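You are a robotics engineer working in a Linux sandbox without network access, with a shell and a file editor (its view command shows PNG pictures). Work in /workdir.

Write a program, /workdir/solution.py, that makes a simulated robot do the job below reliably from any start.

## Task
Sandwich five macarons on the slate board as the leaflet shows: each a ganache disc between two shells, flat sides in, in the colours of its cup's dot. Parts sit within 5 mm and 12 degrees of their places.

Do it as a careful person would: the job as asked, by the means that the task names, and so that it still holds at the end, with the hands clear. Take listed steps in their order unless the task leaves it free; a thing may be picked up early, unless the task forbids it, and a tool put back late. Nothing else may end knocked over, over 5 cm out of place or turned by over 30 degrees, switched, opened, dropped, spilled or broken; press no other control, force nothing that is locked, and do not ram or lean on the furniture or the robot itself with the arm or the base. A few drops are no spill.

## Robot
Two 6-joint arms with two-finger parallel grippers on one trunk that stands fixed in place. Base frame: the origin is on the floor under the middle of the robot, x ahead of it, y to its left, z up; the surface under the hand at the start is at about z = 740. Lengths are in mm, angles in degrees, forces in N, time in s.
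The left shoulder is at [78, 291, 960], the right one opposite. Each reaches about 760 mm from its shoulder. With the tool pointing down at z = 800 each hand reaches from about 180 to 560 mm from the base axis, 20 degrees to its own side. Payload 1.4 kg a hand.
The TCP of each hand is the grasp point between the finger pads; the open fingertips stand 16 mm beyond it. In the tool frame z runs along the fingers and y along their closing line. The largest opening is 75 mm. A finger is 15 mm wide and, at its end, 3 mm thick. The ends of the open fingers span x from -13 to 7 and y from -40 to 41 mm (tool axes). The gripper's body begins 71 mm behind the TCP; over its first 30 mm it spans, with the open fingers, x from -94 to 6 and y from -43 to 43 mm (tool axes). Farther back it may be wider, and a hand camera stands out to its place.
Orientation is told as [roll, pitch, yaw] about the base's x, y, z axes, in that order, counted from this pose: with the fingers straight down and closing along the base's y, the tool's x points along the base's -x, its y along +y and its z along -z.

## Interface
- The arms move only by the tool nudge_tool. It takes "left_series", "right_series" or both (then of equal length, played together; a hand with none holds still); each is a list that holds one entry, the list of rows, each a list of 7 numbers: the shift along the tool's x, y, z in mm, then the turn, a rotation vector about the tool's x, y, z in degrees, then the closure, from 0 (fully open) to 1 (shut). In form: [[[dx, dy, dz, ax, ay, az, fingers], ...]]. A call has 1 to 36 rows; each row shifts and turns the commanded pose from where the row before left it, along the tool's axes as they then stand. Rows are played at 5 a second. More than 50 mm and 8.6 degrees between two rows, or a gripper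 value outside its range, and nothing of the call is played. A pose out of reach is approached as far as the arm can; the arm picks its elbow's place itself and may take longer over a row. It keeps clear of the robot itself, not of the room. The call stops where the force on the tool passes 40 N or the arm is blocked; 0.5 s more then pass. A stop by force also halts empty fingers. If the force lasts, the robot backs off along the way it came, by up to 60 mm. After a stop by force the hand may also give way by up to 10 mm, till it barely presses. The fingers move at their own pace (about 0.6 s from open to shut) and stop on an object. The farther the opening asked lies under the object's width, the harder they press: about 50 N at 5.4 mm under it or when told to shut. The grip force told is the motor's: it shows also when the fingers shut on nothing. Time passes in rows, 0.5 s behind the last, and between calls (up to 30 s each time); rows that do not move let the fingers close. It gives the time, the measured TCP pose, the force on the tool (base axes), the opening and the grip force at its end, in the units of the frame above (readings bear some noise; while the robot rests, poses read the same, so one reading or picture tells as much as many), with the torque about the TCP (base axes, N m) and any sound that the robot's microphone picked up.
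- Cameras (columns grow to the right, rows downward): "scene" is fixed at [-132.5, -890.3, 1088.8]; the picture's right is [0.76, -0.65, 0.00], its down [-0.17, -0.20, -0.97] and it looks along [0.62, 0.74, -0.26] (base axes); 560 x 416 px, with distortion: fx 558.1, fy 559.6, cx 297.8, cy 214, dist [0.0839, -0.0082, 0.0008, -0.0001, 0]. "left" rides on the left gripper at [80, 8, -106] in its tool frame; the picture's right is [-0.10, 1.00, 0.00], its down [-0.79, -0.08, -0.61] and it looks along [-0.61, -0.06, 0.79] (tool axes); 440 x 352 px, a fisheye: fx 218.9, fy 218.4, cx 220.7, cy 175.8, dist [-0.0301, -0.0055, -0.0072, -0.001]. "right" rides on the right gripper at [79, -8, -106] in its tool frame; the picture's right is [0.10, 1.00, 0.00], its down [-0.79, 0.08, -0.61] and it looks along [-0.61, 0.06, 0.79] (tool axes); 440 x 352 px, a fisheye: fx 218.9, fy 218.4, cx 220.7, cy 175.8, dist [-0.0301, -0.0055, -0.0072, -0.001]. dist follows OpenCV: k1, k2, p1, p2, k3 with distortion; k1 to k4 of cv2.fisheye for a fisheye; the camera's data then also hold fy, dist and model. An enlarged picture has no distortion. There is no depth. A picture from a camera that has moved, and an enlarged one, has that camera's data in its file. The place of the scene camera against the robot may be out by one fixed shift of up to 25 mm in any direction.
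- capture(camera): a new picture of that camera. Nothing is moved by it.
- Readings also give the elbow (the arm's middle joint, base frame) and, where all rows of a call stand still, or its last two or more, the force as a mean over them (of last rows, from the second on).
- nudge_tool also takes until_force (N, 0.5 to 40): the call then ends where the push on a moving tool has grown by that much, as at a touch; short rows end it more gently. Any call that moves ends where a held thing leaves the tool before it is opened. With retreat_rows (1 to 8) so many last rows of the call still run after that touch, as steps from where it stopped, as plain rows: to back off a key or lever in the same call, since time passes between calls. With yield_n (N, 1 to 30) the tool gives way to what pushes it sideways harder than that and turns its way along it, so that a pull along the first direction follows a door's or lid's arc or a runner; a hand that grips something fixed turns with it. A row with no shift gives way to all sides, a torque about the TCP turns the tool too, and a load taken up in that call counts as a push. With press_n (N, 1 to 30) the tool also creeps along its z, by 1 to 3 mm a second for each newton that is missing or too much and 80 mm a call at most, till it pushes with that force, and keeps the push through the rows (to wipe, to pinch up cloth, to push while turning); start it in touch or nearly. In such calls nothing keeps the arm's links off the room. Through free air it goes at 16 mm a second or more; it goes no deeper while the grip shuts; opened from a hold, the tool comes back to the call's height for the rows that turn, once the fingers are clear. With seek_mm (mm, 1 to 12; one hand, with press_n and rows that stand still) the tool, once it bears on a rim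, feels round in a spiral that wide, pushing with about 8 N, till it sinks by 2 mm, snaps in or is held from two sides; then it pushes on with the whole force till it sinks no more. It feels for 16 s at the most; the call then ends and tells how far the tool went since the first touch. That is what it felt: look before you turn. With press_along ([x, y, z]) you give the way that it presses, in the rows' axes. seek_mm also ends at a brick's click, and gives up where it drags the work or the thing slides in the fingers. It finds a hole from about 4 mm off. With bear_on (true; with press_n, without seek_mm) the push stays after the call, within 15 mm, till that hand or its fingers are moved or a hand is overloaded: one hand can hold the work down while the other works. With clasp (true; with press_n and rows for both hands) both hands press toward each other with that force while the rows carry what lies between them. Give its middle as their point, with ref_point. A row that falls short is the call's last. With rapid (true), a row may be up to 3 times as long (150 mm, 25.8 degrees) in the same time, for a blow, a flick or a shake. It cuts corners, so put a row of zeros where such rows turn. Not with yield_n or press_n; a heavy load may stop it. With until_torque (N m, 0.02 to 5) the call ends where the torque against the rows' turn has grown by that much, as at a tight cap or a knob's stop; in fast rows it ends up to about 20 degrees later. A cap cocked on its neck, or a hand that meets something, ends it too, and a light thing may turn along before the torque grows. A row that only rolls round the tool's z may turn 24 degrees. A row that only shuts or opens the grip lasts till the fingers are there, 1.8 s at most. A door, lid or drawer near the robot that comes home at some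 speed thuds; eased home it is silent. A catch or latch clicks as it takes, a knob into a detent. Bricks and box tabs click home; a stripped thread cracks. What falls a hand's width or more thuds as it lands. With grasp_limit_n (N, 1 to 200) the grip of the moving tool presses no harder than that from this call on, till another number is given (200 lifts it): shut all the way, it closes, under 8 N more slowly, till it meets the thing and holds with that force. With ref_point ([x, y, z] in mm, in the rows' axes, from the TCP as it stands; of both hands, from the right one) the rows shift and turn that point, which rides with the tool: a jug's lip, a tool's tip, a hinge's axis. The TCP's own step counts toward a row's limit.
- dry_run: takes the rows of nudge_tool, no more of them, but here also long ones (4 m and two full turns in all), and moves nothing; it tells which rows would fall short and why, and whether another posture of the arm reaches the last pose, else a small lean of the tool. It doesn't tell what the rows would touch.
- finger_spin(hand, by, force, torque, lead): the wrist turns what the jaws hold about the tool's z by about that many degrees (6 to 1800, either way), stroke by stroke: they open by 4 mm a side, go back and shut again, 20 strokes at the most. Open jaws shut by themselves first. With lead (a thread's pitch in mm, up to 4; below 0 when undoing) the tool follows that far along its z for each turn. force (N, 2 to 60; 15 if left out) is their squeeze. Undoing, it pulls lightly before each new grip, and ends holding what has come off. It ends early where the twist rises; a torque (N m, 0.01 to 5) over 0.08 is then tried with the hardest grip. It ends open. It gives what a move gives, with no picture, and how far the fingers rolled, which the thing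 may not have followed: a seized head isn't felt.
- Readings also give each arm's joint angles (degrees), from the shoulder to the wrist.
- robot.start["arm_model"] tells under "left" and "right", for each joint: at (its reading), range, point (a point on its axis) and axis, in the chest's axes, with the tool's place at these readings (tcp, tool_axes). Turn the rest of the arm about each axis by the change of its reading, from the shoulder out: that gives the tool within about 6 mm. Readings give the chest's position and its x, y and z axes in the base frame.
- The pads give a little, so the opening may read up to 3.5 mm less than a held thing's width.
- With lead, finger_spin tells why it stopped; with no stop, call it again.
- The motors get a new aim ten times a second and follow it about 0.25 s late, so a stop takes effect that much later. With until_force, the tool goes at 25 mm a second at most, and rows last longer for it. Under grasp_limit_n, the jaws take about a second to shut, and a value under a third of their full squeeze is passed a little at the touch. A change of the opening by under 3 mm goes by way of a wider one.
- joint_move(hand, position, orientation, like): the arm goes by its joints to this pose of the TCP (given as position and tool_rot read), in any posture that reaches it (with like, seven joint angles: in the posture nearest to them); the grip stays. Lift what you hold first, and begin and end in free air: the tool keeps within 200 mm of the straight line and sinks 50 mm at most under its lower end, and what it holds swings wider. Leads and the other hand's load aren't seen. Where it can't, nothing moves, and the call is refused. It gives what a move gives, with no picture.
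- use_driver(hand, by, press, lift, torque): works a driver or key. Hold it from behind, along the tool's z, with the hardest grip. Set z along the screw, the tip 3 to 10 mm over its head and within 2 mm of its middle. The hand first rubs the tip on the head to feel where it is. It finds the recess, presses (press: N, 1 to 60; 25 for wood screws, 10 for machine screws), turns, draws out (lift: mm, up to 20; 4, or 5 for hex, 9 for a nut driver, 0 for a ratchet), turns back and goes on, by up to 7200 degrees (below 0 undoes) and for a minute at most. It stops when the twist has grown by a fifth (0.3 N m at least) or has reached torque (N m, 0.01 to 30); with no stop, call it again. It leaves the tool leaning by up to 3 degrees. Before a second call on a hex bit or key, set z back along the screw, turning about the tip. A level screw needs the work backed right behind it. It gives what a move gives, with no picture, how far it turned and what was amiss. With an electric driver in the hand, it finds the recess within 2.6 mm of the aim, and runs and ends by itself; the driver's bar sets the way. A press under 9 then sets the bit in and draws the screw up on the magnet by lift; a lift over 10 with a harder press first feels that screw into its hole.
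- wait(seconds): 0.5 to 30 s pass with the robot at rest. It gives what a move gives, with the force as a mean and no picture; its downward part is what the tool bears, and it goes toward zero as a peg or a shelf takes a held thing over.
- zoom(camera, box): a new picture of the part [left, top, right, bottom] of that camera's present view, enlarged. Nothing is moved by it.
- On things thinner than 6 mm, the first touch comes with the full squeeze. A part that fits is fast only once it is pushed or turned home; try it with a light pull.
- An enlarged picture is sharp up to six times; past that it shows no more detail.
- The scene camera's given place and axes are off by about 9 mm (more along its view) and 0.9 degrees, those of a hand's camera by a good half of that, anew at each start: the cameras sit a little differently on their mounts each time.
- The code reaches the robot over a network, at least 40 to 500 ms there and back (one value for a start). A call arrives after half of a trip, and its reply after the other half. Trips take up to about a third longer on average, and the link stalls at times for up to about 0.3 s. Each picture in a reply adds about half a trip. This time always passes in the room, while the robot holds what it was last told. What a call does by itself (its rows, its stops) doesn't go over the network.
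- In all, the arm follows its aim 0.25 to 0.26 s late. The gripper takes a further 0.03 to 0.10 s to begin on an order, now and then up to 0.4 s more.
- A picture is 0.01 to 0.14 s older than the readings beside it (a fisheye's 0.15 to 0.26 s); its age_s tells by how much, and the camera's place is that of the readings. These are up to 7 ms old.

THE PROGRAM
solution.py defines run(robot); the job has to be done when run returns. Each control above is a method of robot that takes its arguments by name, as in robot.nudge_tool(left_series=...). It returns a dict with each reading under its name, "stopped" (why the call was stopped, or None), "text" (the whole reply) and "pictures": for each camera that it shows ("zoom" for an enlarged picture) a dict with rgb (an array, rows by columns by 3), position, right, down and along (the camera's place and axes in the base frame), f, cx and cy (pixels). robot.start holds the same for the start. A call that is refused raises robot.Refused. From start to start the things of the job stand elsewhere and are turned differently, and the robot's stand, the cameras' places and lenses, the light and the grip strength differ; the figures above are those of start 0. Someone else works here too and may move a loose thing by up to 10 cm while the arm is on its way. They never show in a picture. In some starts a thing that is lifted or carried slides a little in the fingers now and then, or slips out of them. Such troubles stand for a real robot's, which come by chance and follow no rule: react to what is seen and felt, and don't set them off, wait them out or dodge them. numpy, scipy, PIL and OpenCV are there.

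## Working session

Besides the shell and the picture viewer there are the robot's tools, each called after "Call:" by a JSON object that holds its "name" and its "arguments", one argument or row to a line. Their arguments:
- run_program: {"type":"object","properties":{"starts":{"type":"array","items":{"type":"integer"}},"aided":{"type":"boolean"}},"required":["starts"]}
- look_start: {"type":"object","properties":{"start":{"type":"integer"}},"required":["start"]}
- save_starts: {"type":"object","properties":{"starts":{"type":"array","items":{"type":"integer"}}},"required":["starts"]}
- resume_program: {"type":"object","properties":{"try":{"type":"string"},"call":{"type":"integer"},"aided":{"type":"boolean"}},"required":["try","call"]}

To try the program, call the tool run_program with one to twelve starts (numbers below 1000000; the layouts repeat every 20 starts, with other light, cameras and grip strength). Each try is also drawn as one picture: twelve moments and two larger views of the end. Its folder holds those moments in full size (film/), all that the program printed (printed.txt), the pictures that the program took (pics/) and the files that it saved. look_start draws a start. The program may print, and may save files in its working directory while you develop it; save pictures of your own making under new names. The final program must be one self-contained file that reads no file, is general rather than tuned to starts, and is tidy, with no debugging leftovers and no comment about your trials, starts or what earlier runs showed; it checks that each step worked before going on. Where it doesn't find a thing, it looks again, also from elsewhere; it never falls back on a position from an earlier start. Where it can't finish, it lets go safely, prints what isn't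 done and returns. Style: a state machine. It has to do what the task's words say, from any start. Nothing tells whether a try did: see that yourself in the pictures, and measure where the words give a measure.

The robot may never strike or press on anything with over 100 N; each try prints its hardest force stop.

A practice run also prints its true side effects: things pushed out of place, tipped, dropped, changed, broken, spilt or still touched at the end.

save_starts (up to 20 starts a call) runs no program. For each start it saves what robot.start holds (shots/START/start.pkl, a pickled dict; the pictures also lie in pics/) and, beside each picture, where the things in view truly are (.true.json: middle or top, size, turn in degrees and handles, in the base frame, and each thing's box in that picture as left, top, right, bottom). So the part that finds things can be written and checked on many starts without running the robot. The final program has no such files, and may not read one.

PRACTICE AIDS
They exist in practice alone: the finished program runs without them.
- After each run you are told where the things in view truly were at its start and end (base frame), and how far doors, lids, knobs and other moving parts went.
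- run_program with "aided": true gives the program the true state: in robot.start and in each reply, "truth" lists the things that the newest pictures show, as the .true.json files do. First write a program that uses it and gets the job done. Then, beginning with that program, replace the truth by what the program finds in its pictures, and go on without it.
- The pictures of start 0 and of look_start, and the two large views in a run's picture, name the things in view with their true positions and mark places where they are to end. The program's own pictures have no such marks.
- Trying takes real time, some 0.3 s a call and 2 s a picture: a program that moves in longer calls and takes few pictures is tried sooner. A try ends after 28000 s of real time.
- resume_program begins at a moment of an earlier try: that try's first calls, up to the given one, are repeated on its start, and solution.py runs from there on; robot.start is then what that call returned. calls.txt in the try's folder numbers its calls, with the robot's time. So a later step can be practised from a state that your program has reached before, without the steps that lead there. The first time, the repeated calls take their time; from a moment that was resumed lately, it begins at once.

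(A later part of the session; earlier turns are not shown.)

```bash
cd /workdir && ls && wc -l src/*.py && cat src/a_head.py
```

```text
build.py
cal1.py
cal2.py
cal3.py
cal4.py
cal5.pkl
cal5.py
cal6.py
ds
ds2.py
dsl.py
ev.py
exp1.py
exp_base.py
f15.pkl
grasps.pkl
harness.py
kin.py
lib.py
log.txt
mont.py
moves.pkl
old
pf.py
pics
pics.py
pn.py
replay.py
runs
score.py
shots
show.py
solution.py
sp.pkl
src
start0
story.py
t1.py
t10.py
t11.py
t12.py
t13.py
t14.py
t15.py
t16.py
t17.py
t18.py
t19.py
t2.py
t20.py
t21.py
t22.py
t23.py
t24.py
t25.py
t26.py
t27.py
t28.py
t29.py
t3.py
t30.py
t31.py
t32.py
t33.py
t34.py
t35.py
t36.py
t37.py
t38.py
t39.py
t4.py
t40.py
t41.py
t42.py
t43.py
t44.py
t45.py
t46.py
t47.py
t48.py
t49.py
t5.py
t50.py
t51.py
t52.py
t53.py
t54.py
t55.py
t56.py
t57.py
t58.py
t59.py
t6.py
t60.py
t61.py
t62.py
t63.py
t64.py
t65.py
t66.py
t67.py
t68.py
t69.py
t7.py
t70.py
t71.py
t72.py
t73.py
t74.py
t75.py
t76.py
t8.py
t80.py
t81.py
t82.py
t9.py
tab.py
v
views.pkl
vis.py
x_dry.py
x_fault.py
x_flip.py
x_hunt.py
x_lag.py
x_slip.py
   125 src/a_head.py
   102 src/b_geom.py
   412 src/c_vision.py
   135 src/d_calib.py
   133 src/e_hand.py
   458 src/f_scene.py
   190 src/g_plan.py
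   495 src/h_job.py
  2050 total
"""Sandwich five macarons on the slate board.

The layers go on in the leaflet's order: all lower shells (flat side up), all
ganache discs, all upper shells (flat side down).  The hand cameras find the
things and calibrate the arms against them; every grasp and every placing is
aimed from a close picture and checked in another one.  A part that no single
arm can bring to its cup is handed over on a free spot of its tray.  One that
slips out of the fingers is sought, laid flat and, if need be, turned over.

Units: mm, degrees, N.  Positions are in the base frame unless said otherwise.
"""
import itertools
from collections import Counter
from copy import copy
from dataclasses import dataclass, field, replace
from enum import Enum, auto

import cv2
import numpy as np
from scipy.optimize import linear_sum_assignment
from scipy.spatial.transform import Rotation

# ---------------------------------------------------------------- the things

TABLE_Z, TRAY_Z, LEDGE_Z, SLATE_Z, RIM_Z = 740.0, 744.0, 748.5, 753.9, 758.1
CUP_OFFSETS, DOT_OFFSET = 66.0 * np.arange(-2, 3), 39.8
SLATE = np.array([-168, -56.5, 0]), np.array([168, 29.5, SLATE_Z])      # its corners, from the middle cup
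TRAY_REACH = 150.0                                                      # of the parts from their tray's middle
UP = np.array([0.0, 0.0, 1.0])


def lathe(profile):
    """Points on a body of revolution, from (height, radius) pairs."""
    turn = np.linspace(0, 2 * np.pi, 72, endpoint=False)
    return np.array([[r * np.cos(a), r * np.sin(a), z] for z, r in profile for a in turn])


SHELL_PROFILE = [(-5, 20.0), (-3, 20.65), (-0.5, 20.05), (1.5, 19.2), (3, 17.4), (4.2, 13.5), (5, 5)]
SHAPES = {
    'upper': lathe(SHELL_PROFILE),
    'lower': lathe([(-z, r) for z, r in SHELL_PROFILE]),
    'ganache': lathe([(-4, 17.5), (-3.1, 18.7), (3.1, 18.7), (4, 17.5)]),
    'dot': lathe([(0, 12.55)]),
    'rim': lathe([(0, 24.35), (SLATE_Z - RIM_Z, 24.35)]),
}
# The lit tops; the flanks under them may be lost in shadow.
FACES = {**SHAPES, 'lower': lathe([(5, 19.85), (3.3, 20.45)]), 'ganache': lathe([(4, 17.5), (3.1, 18.7)]),
         'rim': lathe([(0, 24.35)])}

DIAMETER = {'disc': 39.5, 'upper': 41.0, 'lower': 41.0, 'ganache': 37.2, 'dot': 25.1, 'rim': 48.7}
USUAL_Z = {'disc': 749.0, 'dot': SLATE_Z, 'rim': RIM_Z}
HALF_HEIGHT = {'lower': 5.0, 'ganache': 4.0, 'upper': 5.0}
FLAT_UP = {'lower': 1, 'ganache': 0, 'upper': -1}
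TURNED_OVER = {'lower': 'upper', 'upper': 'lower'}
LAYERS = ['lower', 'ganache', 'upper']
STACK_Z = {'lower': 759.7, 'ganache': 768.4, 'upper': 777.6}    # middles of the parts in a cup

PAPER_WHITE = np.array([1.017, 1.0, 0.938])     # in the light for which these colours hold
SHELL_COLOURS = {'green': (150, 188, 111), 'yellow': (217, 188, 81), 'purple': (159, 123, 178),
                 'blue': (107, 156, 190), 'brown': (121, 83, 58)}
GANACHE_COLOURS = {'mango': (240, 150, 58), 'vanilla': (228, 222, 205), 'caramel': (212, 165, 100),
                   'raspberry': (187, 56, 70), 'chocolate': (84, 63, 51)}
COLOURS = {**SHELL_COLOURS, **GANACHE_COLOURS}
# Hue range (degrees) and least saturations by which coloured discs are cut out of a picture.
HUE_BANDS = [((6, 66), (0.24, 0.32, 0.42)), ((6, 28), (0.32,)), ((38, 66), (0.32,)), ((66, 145), (0.15, 0.25)),
             ((172, 228), (0.14, 0.22, 0.3, 0.37)), ((245, 320), (0.09, 0.16, 0.22)), ((325, 368), (0.4,))]
WHITE_LEVELS = (110, 130, 150, 170, 190, 210, 228, 243)
LEAST_AGREEMENT, MOST_DOUBT, SIDE_CLEAR = 0.7, 5.0, 0.4
LEAST_LEAN, MOST_LEAN = 8.0, 55.0       # of a part that has come to rest against something

LEAFLET_HALF_WIDTH, LEAFLET_LENGTH, LEAFLET_LEAN = 210.0, 300.0, 30.0

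# ----------------------------------------------------------------- the robot

CAMERA_MOUNT = {'left': np.array([79.5, 7.8, -106.3]), 'right': np.array([79.5, -7.8, -106.3])}
FINGERTIP = np.array([6.5, 0.0, 16.0])      # tool frame: between the near corners of the tips
FULL_OPENING = 75.3
GRIP_FORCE, TOUCH_FORCE, STOP_FORCE = 10, 4, 12
CLOSE_UP = [110, 70, 330, 246]              # part of a hand camera's view around the fingertips
# Corners of a finger and of the gripper's body (tool frame; a finger's y counts from its pad).
FINGER_ENDS = [np.array(corners, float) for corners in (
    [(6.5, 0, 16), (6.5, 3, 16), (-3.5, 0, 16), (-3.5, 3, 16), (6.5, 0, -12), (6.5, 7, -12), (-32, 0, -12)],
    [(6.5, 0, -12), (6.5, 7, -12), (-32, 0, -12), (6.5, 0, -66), (6.5, 28, -66), (-94, 0, -66), (-94, 24, -66)])]
GRIPPER_BODY = np.array([(x, y, z) for x in (6, -94) for y in (-62, 62) for z in (-62, -104)], float)
# Balls (x, y, z, radius) that stand for a finger and for the rest of the hand when room is reckoned.
FINGER_BALLS = np.array([(4.5, 1.5, 14, 2), (-2, 1.5, 14, 2), (2, 3, 0, 4.5), (-14, 3, 2, 4),
                         (-3, 7, -25, 9), (-42, 7, -25, 9), (-80, 12, -62, 14)])
BODY_BALLS = np.array([(x, y, -82, 19) for x in (-8, -78) for y in (-46, 0, 46)] + [(82, 0, -110, 20)])
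ARM_RADIUS = 50.0
LEAST_ELBOW, STEADY_ELBOW = 20.0, 40.0      # an arm stretched beyond the second is slow to settle
PLAY = np.array([0.03, 0.27, 0.12, 0.5, 0.45, 0.44])    # how far friction holds each joint behind its command
PLATFORM = np.array([-400, -500, 0]), np.array([168, 500, 856])     # the robot's own stand

# ------------------------------------------------------------------ the work

HOVER_Z = 805.0                                             # of the fingertips, between the places
# Of the fingertips over a held part's underside: below its widest line, and clear of the cup's rim.
TIP_HEIGHT = {'lower': 5.5, 'ganache': 3.0, 'upper': 0.5}
# Steps by which a part goes down onto its goal.  An upper shell isn't pressed: it would drag the ganache along.
SET_HEIGHTS = {'lower': (4, 1, -1, -2), 'ganache': (4, 1, -1), 'upper': (4, 1, 1)}
GRIP_SPREAD = np.array([2.0, 0.7, 1.5])                     # of a held part's place in the fingers
HELD_LOOKS = 0.99                                           # of its size, as the fingers shade its edge
OPEN_BY = 13.0                                              # over a part's width
LEDGE_ROOM = 12.0                                           # between a finger and a tray's outer edge
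PITCHES = np.arange(-10.0, 46, 5)
RELAY_COST = 2.5
LEANING_DEPTH = 2.5                                         # the fingertips go that much deeper round a leaning part
# A shell is turned over by taking it at the first pitch, standing it on its edge at the second, and leading its
# middle down a ramp (ahead of and above a free spot) while the edge stays behind.
TURNING_PITCHES, TURNING_RAMP = (45.0, -35.0), [(-30, 20.5), (10, 6.0)]
AIM_WITHIN, GOOD_WITHIN, ALLOWED = 2.0, 3.0, 4.0            # of a part from its place

# Stances as fingertips' x, y, z, then yaw and pitch.
PARKS = {'left': (203, 505, 965, 55, 0), 'right': (265, -443, 965, -35, 0)}
FIRST_LOOKS = [(340, -400, 950, -15, 55), (290, -340, 890, -15, 15), (300, -250, 870, 15, 30), (270, -130, 890, 5, 5)]
# The other looks hold for a leaflet that stands at NEAR_LEAFLET, and are shifted with the real one.
NEAR_LEAFLET = np.array([450.0, -190.0, 0.0])
CLOSE_LOOKS = {
    'right': [(340, -20, 850, 45, 30), (310, -100, 850, -10, 10), (320, -250, 835, 20, 20),
              (300, -500, 850, -25, 10), (380, -490, 835, -20, 30)],
    'left': [(340, 270, 950, -5, 55), (330, 290, 845, -45, 30), (430, 170, 835, -10, 30), (290, 160, 850, -5, 10),
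             (330, 40, 845, 10, 25), (300, -20, 855, -50, 20)]}
# Places from which a lost thing is sought: first counted from its last place, then from the leaflet.
NEARBY_LOOKS = [(0, 0), (-70, 0), (0, 110), (0, -110), (80, 0)]
TABLE_LOOKS = [(-150, 0), (-150, -170), (-140, -340), (-20, -340), (-150, 170), (-130, 350), (-10, 350)]
```

```bash
cd /workdir && cat src/h_job.py
```

```text
# ------------------------------------------------------------- state machine

class State(Enum):
    SURVEY = auto()
    CHOOSE = auto()
    APPROACH = auto()
    STRADDLE = auto()
    SWAP = auto()
    GRASP = auto()
    TURN_OVER = auto()
    CARRY = auto()
    AIM = auto()
    CLOSE_IN = auto()
    SET_DOWN = auto()
    RELEASE = auto()
    CHECK = auto()
    SEEK_PART = auto()
    SEEK_BOARD = auto()
    TURN_BACK = auto()
    INSPECT = auto()
    WIND_UP = auto()
    DONE = auto()


class Job:
    """Each state is a method that does one step, checks it and names the next state."""

    def __init__(self, robot):
        self.robot = robot
        self.right, self.left = Hand(robot, 'right'), Hand(robot, 'left')
        self.scene = Scene()
        self.planner = Planner(self.scene, [self.right, self.left])
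        self.hand = None            # the one that is away from its parking place
        self.transfer = None
        self.yaw = 0.0
        self.grip = None            # the held part's middle from the fingertips, in tool axes
        self.origin = None          # where the held part lay
        self.tries = Counter()
        self.inspected = set()      # cups
        self.given_up = {}          # cup: why

    def run(self):
        state = State.SURVEY
        while state is not State.DONE:
            dbg('==', state.name, self.transfer and str(self.transfer.part))  #dbg
            try:
                state = getattr(self, state.name.lower())()
            except self.robot.Refused as refusal:
                print(f'The robot refused a call: {refusal}')
                state = State.DONE if state is State.WIND_UP else State.WIND_UP
        self.report()

    def report(self):
        if not self.scene.parts:
            print('Not done: the board and the parts were not found.')
        for part in self.scene.parts:
            if not part.placed:
                print(f'Not done: the {part} is not in its place; {self.given_up.get(part.cup, "the work broke off")}.')

    # -- helpers

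    @property
    def part(self):
        return self.transfer.part

    def too_often(self, what, limit):
        """Counts a try at something and tells whether it was one too many."""
        self.tries[what] += 1
        return self.tries[what] > limit

    def give_up(self, part, why):
        self.given_up[part.cup] = f'the {part} {why}'
        return State.CHOOSE

    def travel(self, goal):
        """Go to a stance by a free way.  If that fails, the planner will shun the stance."""
        route = self.planner.route(self.hand, goal, self.transfer and self.part)
        if route is not None and self.hand.move(route):
            return True
        self.planner.failed.append((self.hand, goal))
        return False

    def take_turn(self, hand):
        """Park the other hand before this one works."""
        if self.hand not in (None, hand):
            self.hand.set_opening(FULL_OPENING)
            if not (self.scene.parts and self.travel(self.hand.park)):
                self.hand.move([self.hand.stance().at(self.hand.park.tip[2]), self.hand.park])
        self.hand = hand

    def rise(self):
        stance = self.hand.stance()
        return stance.tip[2] > HOVER_Z - 5 or self.hand.move([stance.at(HOVER_Z)], pace=0.5)

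    def try_otherwise(self, stance, state):
        """Back away from a stance that didn't serve, and shun it from now on."""
        self.planner.failed.append((self.hand, stance))
        self.rise()
        return state

    def holds_part(self):
        return self.hand.closure == 1 and -6 < self.hand.opening - DIAMETER[self.part.kind] < 3

    def lost_part(self):
        """The fingers are empty; the part lies somewhere below them."""
        self.grip, self.part.inverted = None, False
        self.part.centre = at_height(self.hand.pose()[0], TRAY_Z + HALF_HEIGHT[self.part.kind])
        self.inspected.clear()
        return State.SEEK_PART

    def goal(self):
        return self.scene.place_of(self.part) if self.transfer.spot is None else self.transfer.spot

    def grasp_stance(self):
        pitch = self.transfer.pitch
        return Stance(grasp_tip(self.part.shape, self.part.centre, self.yaw, pitch), self.yaw, pitch)

    def release_stance(self, above):
        pitch = self.transfer.pitch
        return Stance(self.goal() + above * UP - attitude(self.yaw, pitch) @ self.grip, self.yaw, pitch)

    def held_centre(self):
        tip, rot = self.hand.pose()
        return tip + rot @ self.grip

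    def observe(self, close_up=True):
        """Take a picture; gives it, the loose parts that it confirms and whether it confirms the board."""
        view = self.hand.look(close_up)
        if self.grip is not None:
            self.part.centre = self.held_centre()
        return view, *self.scene.observe(self.hand, view)

    def sight_held(self, view):
        """The held part's sighting; it may have slid in the fingers."""
        view.block_out()
        rot, expected = self.hand.pose()[1], self.held_centre()
        for slide in (0, 5, -5, 10):
            sighting = fit_part(view, self.part.shape, expected + rot @ [-slide, 0, 0], 5)
            if sighting and sighting.share > 0.33 and sighting.agreement > 0.65:
                dbg('  held', self.grip, 'miss', rot.T @ (sighting.centre(view) - expected), '%.2f %.2f' % (sighting.share, sighting.agreement), slide)  #dbg
                return replace(sighting, local=sighting.local * HELD_LOOKS)
        dbg('  held: not seen')  #dbg
        return None

    def measure_grip(self, view):
        """Weigh where the part is seen in the fingers against where it was thought to be; gives the sighting."""
        sighting = self.sight_held(view)
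        if sighting is not None:
            rot = self.hand.pose()[1]
            weights = sighting.weights @ view.rot.T @ rot
            normal, miss = weights.T @ weights, (sighting.centre(view) - self.held_centre()) @ rot
            self.grip = self.grip + np.linalg.solve(normal + np.diag(1 / GRIP_SPREAD ** 2), normal @ miss)
        return sighting

    # -- states

    def survey(self):
        """Look round with both hands, calibrate them, and find the leaflet, the board and the parts."""
        if self.too_often('survey', 3):
            return State.WIND_UP
        scene, hands = self.scene, (self.right, self.left)
        elsewhere = (self.tries['survey'] - 1) * np.array([-15.0, 25.0, 15.0])
        scene.cups, scene.parts = [], []
        self.take_turn(self.left)
        self.look_round(self.right, FIRST_LOOKS, elsewhere)
        self.register((0.3, 0.2))
        scene.leaflet = find_leaflet(self.right.model.survey)
        if scene.leaflet is None:
            return State.SURVEY
        shift = elsewhere + (scene.leaflet.centre - NEAR_LEAFLET) * [1, 0.6, 0]
        for hand in hands:
            self.look_round(hand, CLOSE_LOOKS[hand.side], shift)
        things = self.register((0.3, 0.2, 0.15))
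        views = self.right.model.survey + self.left.model.survey
        if any(hand.model.fingertips is None for hand in hands) or not scene.read_board(things, views):
            return State.SURVEY
        if len(scene.find_parts(things, scene.parts)) < len(scene.parts) and self.tries['survey'] < 2:
            return State.SURVEY
        for reach in (7, 4, 3):
            for view in views:
                scene.sight(view, reach)
            for hand in hands:
                hand.model.solve((10, 5, 3, 3))
            scene.adopt_marks()
        scene.leaflet = find_leaflet(self.right.model.survey) or scene.leaflet
        dbg([(c.shell, c.ganache) for c in scene.cups], scene.board, [h.model.flaws for h in hands])  #dbg
        return State.CHOOSE

    def look_round(self, hand, stances, shift):
        self.take_turn(hand)
        model = hand.model
        for numbers in stances:
            stance = stance_of(*numbers)
            hand.move([replace(stance, tip=stance.tip + shift)], rest=2)
            model.survey.append(hand.look())
            if stance.pitch >= 25:
                model.survey.append(hand.look(close_up=True))
        close_ups = [view for view in model.survey if view.fisheye is None]
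        model.fingertips = find_fingertips(close_ups, model.mount_pos, model.mount_rot)

    def register(self, slacks):
        """Calibrate both hands roughly from the round things in their pictures; gives those things."""
        views = self.right.model.survey + self.left.model.survey
        for slack in slacks:
            for view in views:
                view.block_out()
            things = gather(views, slack)
            self.right.model.solve()
            self.left.model.solve()
        return things

    def choose(self):
        """Take the easiest part of the lowest open layer; but first lay aside what leans or lies in a cup too soon."""
        waiting = [part for part in self.scene.parts if not part.placed and part.cup not in self.given_up]
        if not waiting:
            return State.INSPECT
        layer = [part for part in waiting if part.kind == waiting[0].kind]
        strays = [part for part in waiting if part.leans or part not in layer and self.scene.blocks_a_cup(part)]
        transfers = (list(filter(None, (self.planner.transfer(part, aside=True) for part in strays)))
                     or list(filter(None, (self.planner.turning(part) if part.inverted else self.planner.transfer(part)
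                                           for part in layer if part.centre is not None and not part.leans))))
        if not transfers:
            return self.give_up(layer[0], 'was not found' if layer[0].centre is None else 'is out of reach')
        last = self.transfer and self.part
        transfer = min(transfers, key=lambda t: t.cost + (t.hand is not self.hand) - 2 * (t.part is last))
        dbg('  plan', transfer.part, transfer.hand.side, transfer.pitch, transfer.spot, transfer.cost)  #dbg
        if self.too_often(transfer.part, 16):
            return self.give_up(transfer.part, 'could not be brought there')
        self.take_turn(transfer.hand)
        self.transfer = transfer
        return State.STRADDLE if self.part.leans else State.APPROACH

    def approach(self):
        """Bring the open fingers just over the part, looking at it on the way down."""
        hand, part = self.hand, self.part
        self.yaw = self.planner.best_yaw(hand, part, part.centre, self.transfer.pitch)
        hand.set_opening(DIAMETER[part.kind] + OPEN_BY)
        if self.yaw is None or not self.travel(self.grasp_stance().at(HOVER_Z)):
            return State.CHOOSE
        view, seen, _ = self.observe()
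        if part not in seen:
            if self.scene.find_leaning(view, part):
                return State.CHOOSE
            return self.try_otherwise(self.grasp_stance(), State.SEEK_PART)
        if norm(part.centre - self.scene.place_of(part)) < GOOD_WITHIN:
            return State.CHECK
        part.note_side(view)
        dbg('  side', part.flat)  #dbg
        side_shows = part.kind == 'lower' or not self.scene.blocks_a_cup(part)
        if self.scene.look_alike(part) or side_shows and not part.inverted and self.scene.is_upside_down(part):
            return State.SWAP
        if self.scene.note_ledges(view, part):
            dbg('  ledge', self.scene.ledge_distance(part.centre))  #dbg
            return State.CHOOSE
        over = self.grasp_stance().at(part.centre[2] + viewing_height(self.transfer.pitch))
        if not hand.move([over], pace=0.4):
            return self.try_otherwise(over, State.CHOOSE)
        if part not in self.observe()[1]:
            return self.try_otherwise(over, State.SEEK_PART)
        return State.SWAP if self.scene.look_alike(part) else State.GRASP

    def straddle(self):
        """Bring the open fingers just over a part that leans on something, measuring it anew on the way."""
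        hand, part = self.hand, self.part
        hand.set_opening(DIAMETER[part.kind] + OPEN_BY)
        for height in (HOVER_Z + 15, HOVER_Z):
            self.yaw = self.planner.best_yaw(hand, part, part.centre, self.transfer.pitch)
            if self.yaw is None or not self.travel(self.grasp_stance().at(height)):
                return State.CHOOSE
            if not self.scene.find_leaning(self.observe()[0], part):
                return self.try_otherwise(self.grasp_stance(), State.SEEK_PART)
        over = self.grasp_stance().at(part.centre[2] + 8 + viewing_height(self.transfer.pitch))
        if not hand.move([over], pace=0.4):
            return self.try_otherwise(over, State.CHOOSE)
        if not self.scene.find_leaning(self.observe()[0], part):
            return self.try_otherwise(over, State.SEEK_PART)
        return State.GRASP

    def swap(self):
        """The thing has another part's colour, or the wrong side up: the two change roles, or it gets another look.

        A shell that still shows the wrong side after that has to be turned over."""
        part, other = self.part, self.scene.look_alike(self.part)
        self.rise()
        if self.too_often(('swap', part), 7):
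            return self.give_up(part, 'lies the wrong side up')
        if other is None and part.shows_wrong_side and self.tries['swap', part] > 2:
            part.inverted = True
            return State.CHOOSE
        other = other or self.scene.twin_of(part)
        if other is None:
            return self.try_otherwise(self.grasp_stance(), State.CHOOSE)
        part.swap_with(other)
        return State.CHOOSE

    def grasp(self):
        """Go down round the part, shut gently and lift it.  A hand whose fingers have slid off goes deeper."""
        hand, part, stance = self.hand, self.part, self.grasp_stance()
        stance = stance.at(stance.tip[2] - 0.8 * min(self.tries['slid off', hand], 2))
        hand.ease_down(stance.at(stance.tip[2] - LEANING_DEPTH * part.leans))
        miss = hand.pose()[0] - stance.tip
        if norm(miss[:2]) > 3.5 or miss[2] > 3.3:
            return self.try_otherwise(stance, State.CHOOSE)
        hand.grip(0)
        tip, rot = hand.pose()
        if self.holds_part():
            self.rise()
        if not self.holds_part():
            self.tries['slid off', hand] += 1
            hand.grip(DIAMETER[part.kind] + OPEN_BY)
            return self.try_otherwise(stance, State.SEEK_PART)
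        if not part.leans and abs(part.centre[2] - HALF_HEIGHT[part.kind] - TRAY_Z) < 1:
            self.scene.free_spots.append(at_height(part.centre, TRAY_Z))
        self.grip, self.origin = (part.centre - tip) @ rot * [1, 0, 1], part.centre
        part.mark = part.tilt = None
        return State.TURN_OVER if self.transfer.turn_over else State.CARRY

    def turn_over(self):
        """Stand the shell on its edge on a free spot and tip it over; the next look at it tells if that worked."""
        hand, part, pitch = self.hand, self.part, TURNING_PITCHES[1]
        spot = at_height(self.transfer.spot, TRAY_Z)
        yaw = self.planner.best_yaw(hand, part, self.transfer.spot + 15 * UP, pitch)
        if yaw is None:
            return State.TURN_BACK
        top, foot = (Stance(spot + ahead * heading(yaw) + above * UP - attitude(yaw, pitch) @ self.grip, yaw, pitch)
                     for ahead, above in TURNING_RAMP)
        for stance in (top.at(HOVER_Z + 10), top.at(top.tip[2] + 15)):
            arrived = self.travel(stance)
            if not self.holds_part():
                return self.lost_part()
            if not arrived:
                return State.TURN_BACK
            self.observe(close_up=False)
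        hand.ease_down(top, heights=(0,))
        hand.move([foot], pace=0.15, until_force=STOP_FORCE)
        hand.grip(DIAMETER[part.kind] + OPEN_BY)
        return self.lost_part()

    def carry(self):
        """Bring the part over its goal."""
        self.rise()
        self.yaw = self.planner.best_yaw(self.hand, self.part, self.goal(), self.transfer.pitch)
        arrived = self.holds_part() and self.yaw is not None and self.travel(self.release_stance(0).at(HOVER_Z))
        if not self.holds_part():
            return self.lost_part()
        if not arrived:
            return State.TURN_BACK if self.yaw is None or self.too_often(('carry', self.part), 3) else State.CARRY
        return State.AIM

    def aim(self):
        """See the goal, what already lies there, and the part in the fingers."""
        view, _, board_seen = self.observe()
        if self.transfer.spot is None:
            if not board_seen:
                return State.SEEK_BOARD
            stack = self.part.cup.stack
            if stack and not self.scene.lies_right(view, stack[-1]) and not self.too_often(('below', self.part), 1):
                below = stack.pop()
                below.put_at(below.centre)
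                return State.TURN_BACK
        self.measure_grip(view)
        return State.CLOSE_IN

    def close_in(self):
        """Bring the part just over its goal, and see both once more."""
        over = self.release_stance(viewing_height(self.transfer.pitch))
        arrived = self.hand.move([over], pace=0.4)
        if not self.holds_part():
            return self.lost_part()
        if not arrived:
            return self.try_otherwise(over, State.TURN_BACK if self.too_often(('carry', self.part), 3) else State.CARRY)
        view, _, board_seen = self.observe()
        self.measure_grip(view)
        return State.SET_DOWN if board_seen or self.transfer.spot is not None else State.SEEK_BOARD

    def set_down(self):
        """Lower the part onto its goal and see whether it is in the right place; if not, lift it a little."""
        hand, part = self.hand, self.part
        hand.ease_down(self.release_stance(0), SET_HEIGHTS[part.kind])
        if not self.holds_part():
            return self.lost_part()
        view = self.observe()[0]
        sighting, centre, goal = self.measure_grip(view), self.held_centre(), self.goal()
        tip, rot = hand.pose()
        if sighting is not None:
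            centre = sighting.centre_at(view, goal[2] if part.kind == 'ganache' else max(goal[2], centre[2]))[0]
        dbg('  rests', centre - goal, 'by grip', self.held_centre() - goal, true_offset(part))  #dbg
        part.centre = at_height(centre, goal[2])
        if self.transfer.spot is not None or gap(centre, goal) < AIM_WITHIN or self.too_often(('set', part), 2):
            return State.RELEASE
        self.grip = (centre - tip) @ rot
        hand.move([hand.stance().at(tip[2] + 14)], pace=0.4)
        return State.CLOSE_IN

    def release(self):
        """Open and lift the empty fingers."""
        self.hand.grip(DIAMETER[self.part.kind] + 10)
        self.grip = None
        self.part.put_at(self.part.centre)
        self.rise()
        return State.CHECK

    def check(self):
        """See that the part lies where it should; if not, it counts as loose again."""
        part = self.part
        view, seen, board_seen = self.observe()
        if part not in seen:
            return State.SEEK_PART
        if self.transfer.spot is not None:
            return State.CHOOSE
        if not board_seen:
            return State.SEEK_BOARD
        part.note_side(view)
        if part.kind == 'lower' and part.shows_wrong_side:
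            return State.SWAP
        off = gap(part.centre, self.scene.place_of(part))
        dbg('  check', part.centre - self.scene.place_of(part), part.flat, true_offset(part))  #dbg
        if off < GOOD_WITHIN or off < ALLOWED and self.too_often(('mend', part), 2):
            part.mark = None
            part.cup.stack.append(part)
        return State.CHOOSE

    def seek_part(self):
        """Look for a part that isn't where it was thought to be, from one place after another."""
        scene, part = self.scene, self.part
        self.rise()
        self.hand.set_opening(FULL_OPENING)
        for hand, stance in self.planner.lookouts(part.centre, self.hand):
            self.take_turn(hand)
            self.travel(stance)
            view, seen, board_seen = self.observe(close_up=False)
            if not board_seen:
                scene.find_board(view)
            if part in seen or scene.find_strays(view, seen, part) or scene.find_leaning(view, part):
                return State.CHOOSE
        return self.give_up(part, 'was lost from sight')

    def seek_board(self):
        """Look for the board, which isn't where it was thought to be."""
        hand, holding = self.hand, self.grip is not None
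        self.rise()
        if not self.too_often(('board', self.part), 4):
            for other, stance in self.planner.lookouts(self.scene.place_of(self.part), hand):
                if holding and other is not hand:
                    continue
                self.take_turn(other)
                self.travel(replace(stance, pitch=self.transfer.pitch) if holding else stance)
                if holding and not self.holds_part():
                    return self.lost_part()
                if self.scene.find_board(other.look()):
                    return State.CARRY if holding else State.SEEK_PART
        self.give_up(self.part, 'could not be aimed at its cup')
        return State.TURN_BACK if holding else State.CHOOSE

    def turn_back(self):
        """The goal can't be had with this hold: bring the part to a free spot, or else back to where it lay."""
        if self.too_often(('back', self.part), 4):
            return State.WIND_UP
        spot = self.planner.resting_spot(self.hand, self.part, self.transfer.pitch)
        self.transfer.spot = self.origin if spot is None else spot
        self.tries['carry', self.part] = 0
        return State.CARRY

    def inspect(self):
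        """Look once more at the top of every stack."""
        cup = next((cup for cup in self.scene.cups if cup not in self.inspected and cup not in self.given_up), None)
        if cup is None:
            return State.WIND_UP
        self.inspected.add(cup)
        transfer = self.planner.transfer(cup.stack[-1])
        if transfer is None:
            return State.INSPECT
        self.take_turn(transfer.hand)
        self.transfer = replace(transfer, spot=None)
        self.yaw = self.planner.best_yaw(self.hand, self.part, self.part.centre, transfer.pitch)
        if not self.travel(self.grasp_stance().at(HOVER_Z + 15)):
            return State.INSPECT
        cup.stack.pop().put_at(self.part.centre)
        return State.CHECK

    def wind_up(self):
        """Put down what is still held, and park."""
        if self.grip is not None and self.holds_part():
            self.hand.ease_down(self.hand.stance().at(TABLE_Z))
            self.hand.grip(DIAMETER[self.part.kind] + 10)
        if self.hand is not None:
            self.rise()
            self.take_turn(None)
        return State.DONE


def run(robot):
    Job(robot).run()
```

```bash
cd /workdir && cat src/g_plan.py src/e_hand.py
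```

```text
# ------------------------------------------------------------------ planning

def grasp_tip(kind, centre, yaw, pitch):
    """Where the fingertips go to hold a part by its widest line (also for stacks of angles)."""
    ahead = np.asarray(5.5 - 0.11 * pitch)[..., None] * heading(yaw)
    return centre - ahead + (TIP_HEIGHT[kind] - HALF_HEIGHT[kind]) * UP


def viewing_height(pitch):
    """The least height over its goal at which the hand's camera still looks down on it."""
    return max(10.0, 2.4 * (pitch - 25))


@dataclass
class Transfer:
    """One part's way in one hand: to its cup, or to a free spot from where the other hand goes on."""
    part: Part
    hand: Hand
    pitch: float
    spot: np.ndarray
    cost: float
    turn_over: bool = False


class Planner:
    """Chooses hands, stances and ways that are in reach and clear of everything."""

    def __init__(self, scene, hands):
        self.scene, self.hands = scene, hands
        self.free_up_to = 0.0
        self.failed = []        # (hand, stance) that could not be reached

    def _wall(self):
        """The wall stands somewhere behind the leaflet and behind every place where a part has lain."""
        self.free_up_to = max(self.free_up_to, self.scene.leaflet.centre[0] + 160,
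                              *(part.centre[0] + 75 for part in self.scene.known_parts()))
        return self.free_up_to

    @staticmethod
    def _room_to_body(hand, q, balls):
        """The hand's room to the stand, the shoulder and the upper arm, as the robot reckons it from its readings."""
        tcp, rot, joints, _ = hand.chain.forward(q)
        centres = tcp[:, None] + balls[:, :3] @ flip(rot)
        shoulder, elbow = joints[:, 1:2], joints[:, 2:3]
        arm = [line_distance(centres, shoulder, end) - ARM_RADIUS for end in (elbow, shoulder - 150 * UP)]
        return np.min(np.min([box_distance(centres, *PLATFORM) + 5, *arm], 0) - balls[:, 3], 1)

    def _room(self, hand, tips, rots, opening, carried):
        """For a stack of poses: the arm's room (below 0 if out of reach), the fingers' room and the elbow's bend."""
        q, short = hand.chain.inverse(*hand.model.readings_for(tips, rots, 1), margin=4)
        elbow, *wrist = np.moveaxis(hand.chain.forward(q + hand.model.flaws[:6])[2], 1, 0)[2:]
        arm = np.stack([(elbow + wrist[0]) / 2, *wrist], 1) + hand.model.flaws[9:12]
        fingers = FINGER_BALLS + [0, opening / 2, 0, 0]
        balls = np.vstack([fingers, fingers * [1, -1, 1, 1], BODY_BALLS])
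        centres = np.concatenate([tips[:, None] + (balls[:, :3] - FINGERTIP) @ flip(rots), arm], 1)
        radii = np.r_[balls[:, 3], [ARM_RADIUS] * 4]

        leaflet = self.scene.leaflet
        slanted = (centres - at_height(leaflet.centre, TABLE_Z)) @ turn(leaflet.yaw * UP) @ turn([0, LEAFLET_LEAN, 0])
        other = next(h for h in self.hands if h is not hand)
        parked = other.chain.forward(other.park_angles)
        parked = np.vstack([parked[0], parked[2], (parked[2][1] + parked[2][2]) / 2])
        room = np.min([
            box_distance(slanted, [0, -LEAFLET_HALF_WIDTH, 0], [150, LEAFLET_HALF_WIDTH, LEAFLET_LENGTH]) - 10,
            box_distance(centres, *PLATFORM),
            self._wall() - centres[..., 0],
            np.linalg.norm(centres[..., None, :] - parked, axis=-1).min(-1) - 70,
            np.where(radii > 10, centres[..., 2] - RIM_Z + 5, 99)], 0) - radii
        room = np.min([room.min(1), self._room_to_body(hand, q, balls),
                       np.where(short < 1, q[:, 2] - LEAST_ELBOW, -short)], 0)

        parts = [part for part in self.scene.known_parts()
                 if part is not carried and not (carried and part.placed and part.cup is carried.cup)]
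        among = [np.maximum(np.linalg.norm((centres - part.centre)[..., :2], axis=-1) - DIAMETER[part.kind] / 2,
                            centres[..., 2] - part.centre[2] - HALF_HEIGHT[part.kind]) - radii for part in parts]
        return room, np.min([*among, self.scene.slate_distance(centres) - radii], (0, 2)), q[:, 2]

    def ratings(self, hand, part, centre, pitches=PITCHES):
        """For each pitch, the cost of the best way to hold a part at this place, and its yaw."""
        turns = np.arange(-75.0, 76, 15)
        pitch, yaw = np.meshgrid(pitches, bearing(centre - hand.chain.shoulder) + turns, indexing='ij')
        tips, rots = grasp_tip(part.shape, centre, yaw.ravel(), pitch.ravel()), attitude(yaw.ravel(), pitch.ravel())
        opening = DIAMETER[part.kind] + OPEN_BY
        room, among, bend = self._room(hand, tips, rots, opening, part)
        ledge = np.minimum(*(self.scene.ledge_distance(tips + rots @ [-5, way * opening / 2, 0]) for way in (1, -1)))
        cost = (np.maximum(1 - room / 25, 0) ** 2 * 3 + np.maximum(1 - among / 6, 0) ** 2 * 4
                + np.maximum(LEDGE_ROOM - ledge, 0) + np.maximum(STEADY_ELBOW + 5 - bend, 0) ** 2 / 12)
        if part.leans and centre is part.centre:
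            cost = cost + (8 * rots[:, :, 1] @ turn(part.tilt)[:, 2]) ** 2      # close along its level width
        cost = np.where((room > 0) & (among > 0), cost, np.inf).reshape(pitch.shape)
        cost = cost + ((pitch - 15) / 12) ** 2 + (turns / 45) ** 2
        for stance in (stance for other, stance in self.failed if other is hand and gap(stance.tip, centre) < 25):
            cost = cost + 4 * ((np.abs(yaw - stance.yaw) < 20) & (np.abs(pitch - stance.pitch) < 8))
        return cost.min(1), yaw[0, cost.argmin(1)]

    def best_yaw(self, hand, part, centre, pitch):
        costs, yaws = self.ratings(hand, part, centre, [pitch])
        return yaws[0] if np.isfinite(costs[0]) else None

    def free_spots(self, part):
        """Middles for this part on spots of the trays that other parts have left."""
        others = [other.centre for other in self.scene.known_parts() if other is not part]
        return [spot + HALF_HEIGHT[part.kind] * UP for spot in self.scene.free_spots
                if all(gap(spot, centre) > 48 for centre in others)]

    def resting_spot(self, hand, part, pitch):
        """The free spot where this hand can best lay down the part that it holds, or None."""
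        rated = [(self.ratings(hand, part, spot, [pitch])[0][0] + gap(spot, part.centre) / 200, spot)
                 for spot in self.free_spots(part)]
        cost, spot = min(rated, key=lambda pair: pair[0], default=(np.inf, None))
        return spot if np.isfinite(cost) else None

    def transfer(self, part, aside=False):
        """The cheapest first leg of a part's way to its cup, or None.  If aside, it leads to a free spot."""
        picks = {hand: self.ratings(hand, part, part.centre)[0] for hand in self.hands}
        flat_view = np.maximum(PITCHES - 25, 0) / 1.8
        places = {hand: self.ratings(hand, part, self.scene.place_of(part))[0] + flat_view for hand in self.hands}
        options = [(hand, None, picks[hand] + places[hand] + (np.inf if aside else 0)) for hand in self.hands]
        if min(costs.min() for _, _, costs in options) > RELAY_COST:
            for spot in self.free_spots(part):
                stops = {hand: self.ratings(hand, part, spot)[0] for hand in self.hands}
                options += [(first, spot, picks[first] + stops[first] + RELAY_COST + np.min(stops[last] + places[last]))
                            for first, last in itertools.product(self.hands, repeat=2) if gap(spot, part.centre) > 20]
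        hand, spot, costs = min(options, key=lambda option: option[2].min())
        return Transfer(part, hand, PITCHES[costs.argmin()], spot, costs.min()) if np.isfinite(costs.min()) else None

    def turning(self, part):
        """The cheapest way to turn a shell over on a free spot, or else to bring it to where that can begin."""
        options = []
        for hand in self.hands:
            pick = self.ratings(hand, part, part.centre, TURNING_PITCHES[:1])[0][0]
            for spot in self.free_spots(part) if np.isfinite(pick) else []:
                crowd = sum(gap(spot, other.centre) < 100 for other in self.scene.known_parts() if other is not part)
                cost = pick + self.ratings(hand, part, spot + 15 * UP, TURNING_PITCHES[1:])[0][0] + 3 * crowd
                options.append(Transfer(part, hand, TURNING_PITCHES[0], spot, cost, turn_over=True))
        best = min(options, key=lambda option: option.cost, default=None)
        return best if best and np.isfinite(best.cost) else self.transfer(part, aside=True)

    def lookouts(self, place, first):
        """Hands and stances from which to look for something: round its last place first, then everywhere."""
        spots = [at_height(place, HOVER_Z + 50) + [x, y, 0] for x, y in NEARBY_LOOKS]
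        spots += [np.array([x, y, HOVER_Z + 70]) + self.scene.leaflet.centre for x, y in TABLE_LOOKS]
        for spot in spots:
            for hand in sorted(self.hands, key=lambda hand: hand is not first):
                yaw, pitch = np.reshape(np.meshgrid([0.0, -30, 30, -60, 60], [10.0, 0, 25]), (2, -1))
                yaw = yaw + bearing(spot - hand.chain.shoulder)
                room, _, bend = self._room(hand, np.tile(spot, (len(yaw), 1)), attitude(yaw, pitch), FULL_OPENING, None)
                room = np.minimum(room, bend - STEADY_ELBOW)
                if room.max() > 5:
                    best = np.argmax(np.minimum(room, 20))
                    first = hand
                    yield hand, Stance(spot, yaw[best], pitch[best])
                    break

    def _detours(self, start, goal):
        """Lists of points by way of which the fingertips may go: none, beside the slate, or in front of the leaflet."""
        detours, board = [[]], self.scene.board
        for margin in (45, 27):
            sides = [[on_mark(board, np.array([np.clip(off_mark(board, end)[0], -190, 190), y, HOVER_Z]))
                      for end in (start, goal)] for y in (SLATE[0][1] - margin, SLATE[1][1] + margin)]
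            first, last = min(sides, key=lambda side: side[0][0])
            detours += [[first], [last], [first, last]]
        x = max(self.scene.leaflet.centre[0] - 140, 315)
        return detours + [[np.array([x, start[1] + share * (goal[1] - start[1]), z]) for share in shares]
                          for z in (HOVER_Z, HOVER_Z + 70)
                          for shares in ([0.5], [0.25], [0.75], [0], [1], [0.25, 0.75], [0, 1])]

    def route(self, hand, goal, carried):
        """Stances that lead to a goal with room to spare, or else with the most room; None if there is none.

        Short ways come first; with a part in the fingers, those that keep beside the work."""
        start, share, routes = hand.stance(), np.linspace(0, 1, 14)[:, None], []
        for detour in self._detours(start.tip, goal.tip):
            stances = [Stance(tip, 0.7 * bearing(tip - hand.chain.shoulder), 12.0) for tip in detour] + [goal]
            stops = np.array([[*s.tip, s.yaw, s.pitch] for s in [start, *stances]])
            path = np.vstack([p + (q - p) * share for p, q in zip(stops, stops[1:])])
            steps = np.linalg.norm(np.diff(path[:, :3], axis=0), axis=1)
            above_work = steps @ self.scene.is_above_work(path[1:, :3], carried) if hand.closure == 1 else 0
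            routes.append((steps.sum() + 40 * len(detour) + 5 * above_work, stances, path))
        best, most = None, -4.0
        for _, stances, path in sorted(routes, key=lambda route: route[0]):
            room, among, _ = self._room(hand, path[:, :3], attitude(path[:, 3], path[:, 4]), hand.opening, carried)
            room = np.minimum(room, 2 * among)
            if room.min() > min(25, room[0] - 2, room[-1] - 2):
                return stances
            if room.min() > most:
                best, most = stances, room.min()
        return best


# --------------------------------------------------------------------- hands

@dataclass
class Stance:
    """Where the fingertips are, which way the hand faces and how far its fingers lean forward."""
    tip: np.ndarray
    yaw: float
    pitch: float

    @property
    def rot(self):
        return attitude(self.yaw, self.pitch)

    def at(self, z):
        return Stance(at_height(self.tip, z), self.yaw, self.pitch)


def stance_of(x, y, z, yaw, pitch):
    return Stance(np.array([x, y, z], float), yaw, pitch)


def camera_axes(picture):
    return Rotation.from_matrix(np.array([picture['right'], picture['down'], picture['along']]).T).as_matrix()


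class Hand:
    """One arm with its gripper and its camera."""

    def __init__(self, robot, side):
        self.robot, self.side = robot, side
        self.chain = Chain(robot.start['arm_model'][side], np.array(robot.start['chest position']))
        self.closure = 0.0
        self.lag = np.zeros(6)      # of the joints behind their commands
        self._note(robot.start)
        picture = robot.start['pictures'][side]
        self.gains = white_balance(picture['rgb'])
        self.camera_bias = picture['position'] - (self.read_pos + self.read_rot @ CAMERA_MOUNT[side])
        self.model = Calibration(self.chain, CAMERA_MOUNT[side], self.read_rot.T @ camera_axes(picture),
                                 leads=side == 'right')
        self.park = stance_of(*PARKS[side])
        self.park_angles = self.chain.inverse(self.park.tip, self.park.rot)[0]

    def _note(self, reply):
        self.read_pos = np.array(reply[f'{self.side}_position'], float)
        self.read_rot = Rotation.from_euler('xyz', reply[f'{self.side}_tool_rot'], degrees=True).as_matrix() @ TOOL_DOWN
        self.opening = reply[f'{self.side}_grip_width']
        self.support = reply[f'{self.side}_wrist_force'][2]

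    def angles(self):
        return self.chain.inverse(self.read_pos, self.read_rot)[0]

    def pose(self):
        """The true place of the fingertips and the true tool axes."""
        return self.model.fingertip_pose(self.angles())

    def stance(self):
        tip, rot = self.pose()
        yaw = bearing(np.cross(rot[:, 1], UP))
        return Stance(tip, yaw, float(np.degrees(np.arctan2(rot[:, 2] @ heading(yaw), -rot[2, 2]))))

    def _play(self, rows, **options):
        """Play rows; False if they were stopped or fell short."""
        for first in range(0, len(rows), 36):
            series = [[[*map(float, row), self.closure] for row in rows[first:first + 36]]]
            reply = self.robot.nudge_tool(**{f'{self.side}_series': series}, **options)
            self._note(reply)
            dbg(' move', self.side[0], len(rows), options, 't', reply['clock'], 'F', reply[f'{self.side}_wrist_force'], 'w', self.opening, reply[f'{self.side}_grasp_force'], reply['stopped'] or '', [k for k in reply if 'reach' in k] or '')  #dbg
            if reply['stopped'] or any('out of reach' in key for key in reply):
                return False
        return True

    def _arrival(self, q, stance):
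        """The joint angles at a stance, coming straight from the angles q; notes how the joints will lag there."""
        start_pos, start_rot = self.chain.forward(q)[:2]
        pos, rot = self.model.readings_for(stance.tip, stance.rot)
        share = np.array([[0.5], [0.8], [0.95], [1.0]])
        path = self.chain.inverse(start_pos + (pos - start_pos) * share,
                                  turn(rotvec(rot @ start_rot.T) * share) @ start_rot)[0]
        for step in np.diff([q, *path], axis=0):
            self.lag = np.clip(self.lag - 4 * step, -PLAY, PLAY)
        return path[-1]

    def move(self, stances, pace=1.0, rest=1, **options):
        """Go through these stances on straight lines, easing in and out at each; False if stopped on the way."""
        rows, q = [], self.angles()
        elbow = q[2]
        for stance in stances:
            pos, rot = self.chain.forward(q - self.lag)[:2]
            q = self._arrival(q, stance)
            goal_pos, goal_rot = self.chain.forward(q - self.lag)[:2]
            shift, twist = rot.T @ (goal_pos - pos), rotvec(rot.T @ goal_rot)
            count = int(np.ceil(1.5 * max(norm(shift) / 48, norm(twist) / 8.4, 0.01) / pace))
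            share = np.linspace(0, 1, count + 1)
            share = share ** 2 * (3 - 2 * share)
            rows += [np.r_[turn(twist * a).T @ shift, twist] * (b - a) for a, b in zip(share, share[1:])]
        if min(elbow, q[2]) < STEADY_ELBOW and abs(q[2] - elbow) > 2:
            rest += 13
        done = self._play(rows + [np.zeros(6)] * rest, **options)
        self.lag = np.clip(self.lag + 0.35 * (self.angles() - q), -PLAY, PLAY) if done else np.zeros(6)
        dbg('   to', stance.tip, round(stance.yaw), round(stance.pitch), 'miss', self.pose()[0] - stance.tip)  #dbg
        return done

    def ease_down(self, stance, heights=(4, 1, 0)):
        """Go down through these heights over a stance, each step making up for the last; a touch ends it."""
        in_air = self.support
        for above in heights:
            step = stance.at(stance.tip[2] + above)
            if self.pose()[0][2] > step.tip[2] + 0.7:
                stopped = not self.move([step], 0.2, until_force=STOP_FORCE)
                if stopped or above < 2 and self.support > in_air + TOUCH_FORCE:
                    return

    def set_opening(self, width):
        """The fingers go to this width with the next move."""
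        self.closure = float(np.clip(1 - width / FULL_OPENING, 0, 1))

    def grip(self, width):
        self.set_opening(width)
        self._play([np.zeros(6)] * 2, grasp_limit_n=GRIP_FORCE)

    def look(self, close_up=False):
        if close_up:
            picture = self.robot.zoom(camera=self.side, box=CLOSE_UP)['pictures']['zoom']
        else:
            picture = self.robot.capture(camera=self.side)['pictures'][self.side]
        self.read_rot = camera_axes(picture) @ self.model.mount_rot.T
        self.read_pos = picture['position'] - self.camera_bias - self.read_rot @ self.model.mount_pos
        view = View(picture, self.angles(), self.opening, self.gains)
        self.model.place(view)
        view.block_out()
        return view
```

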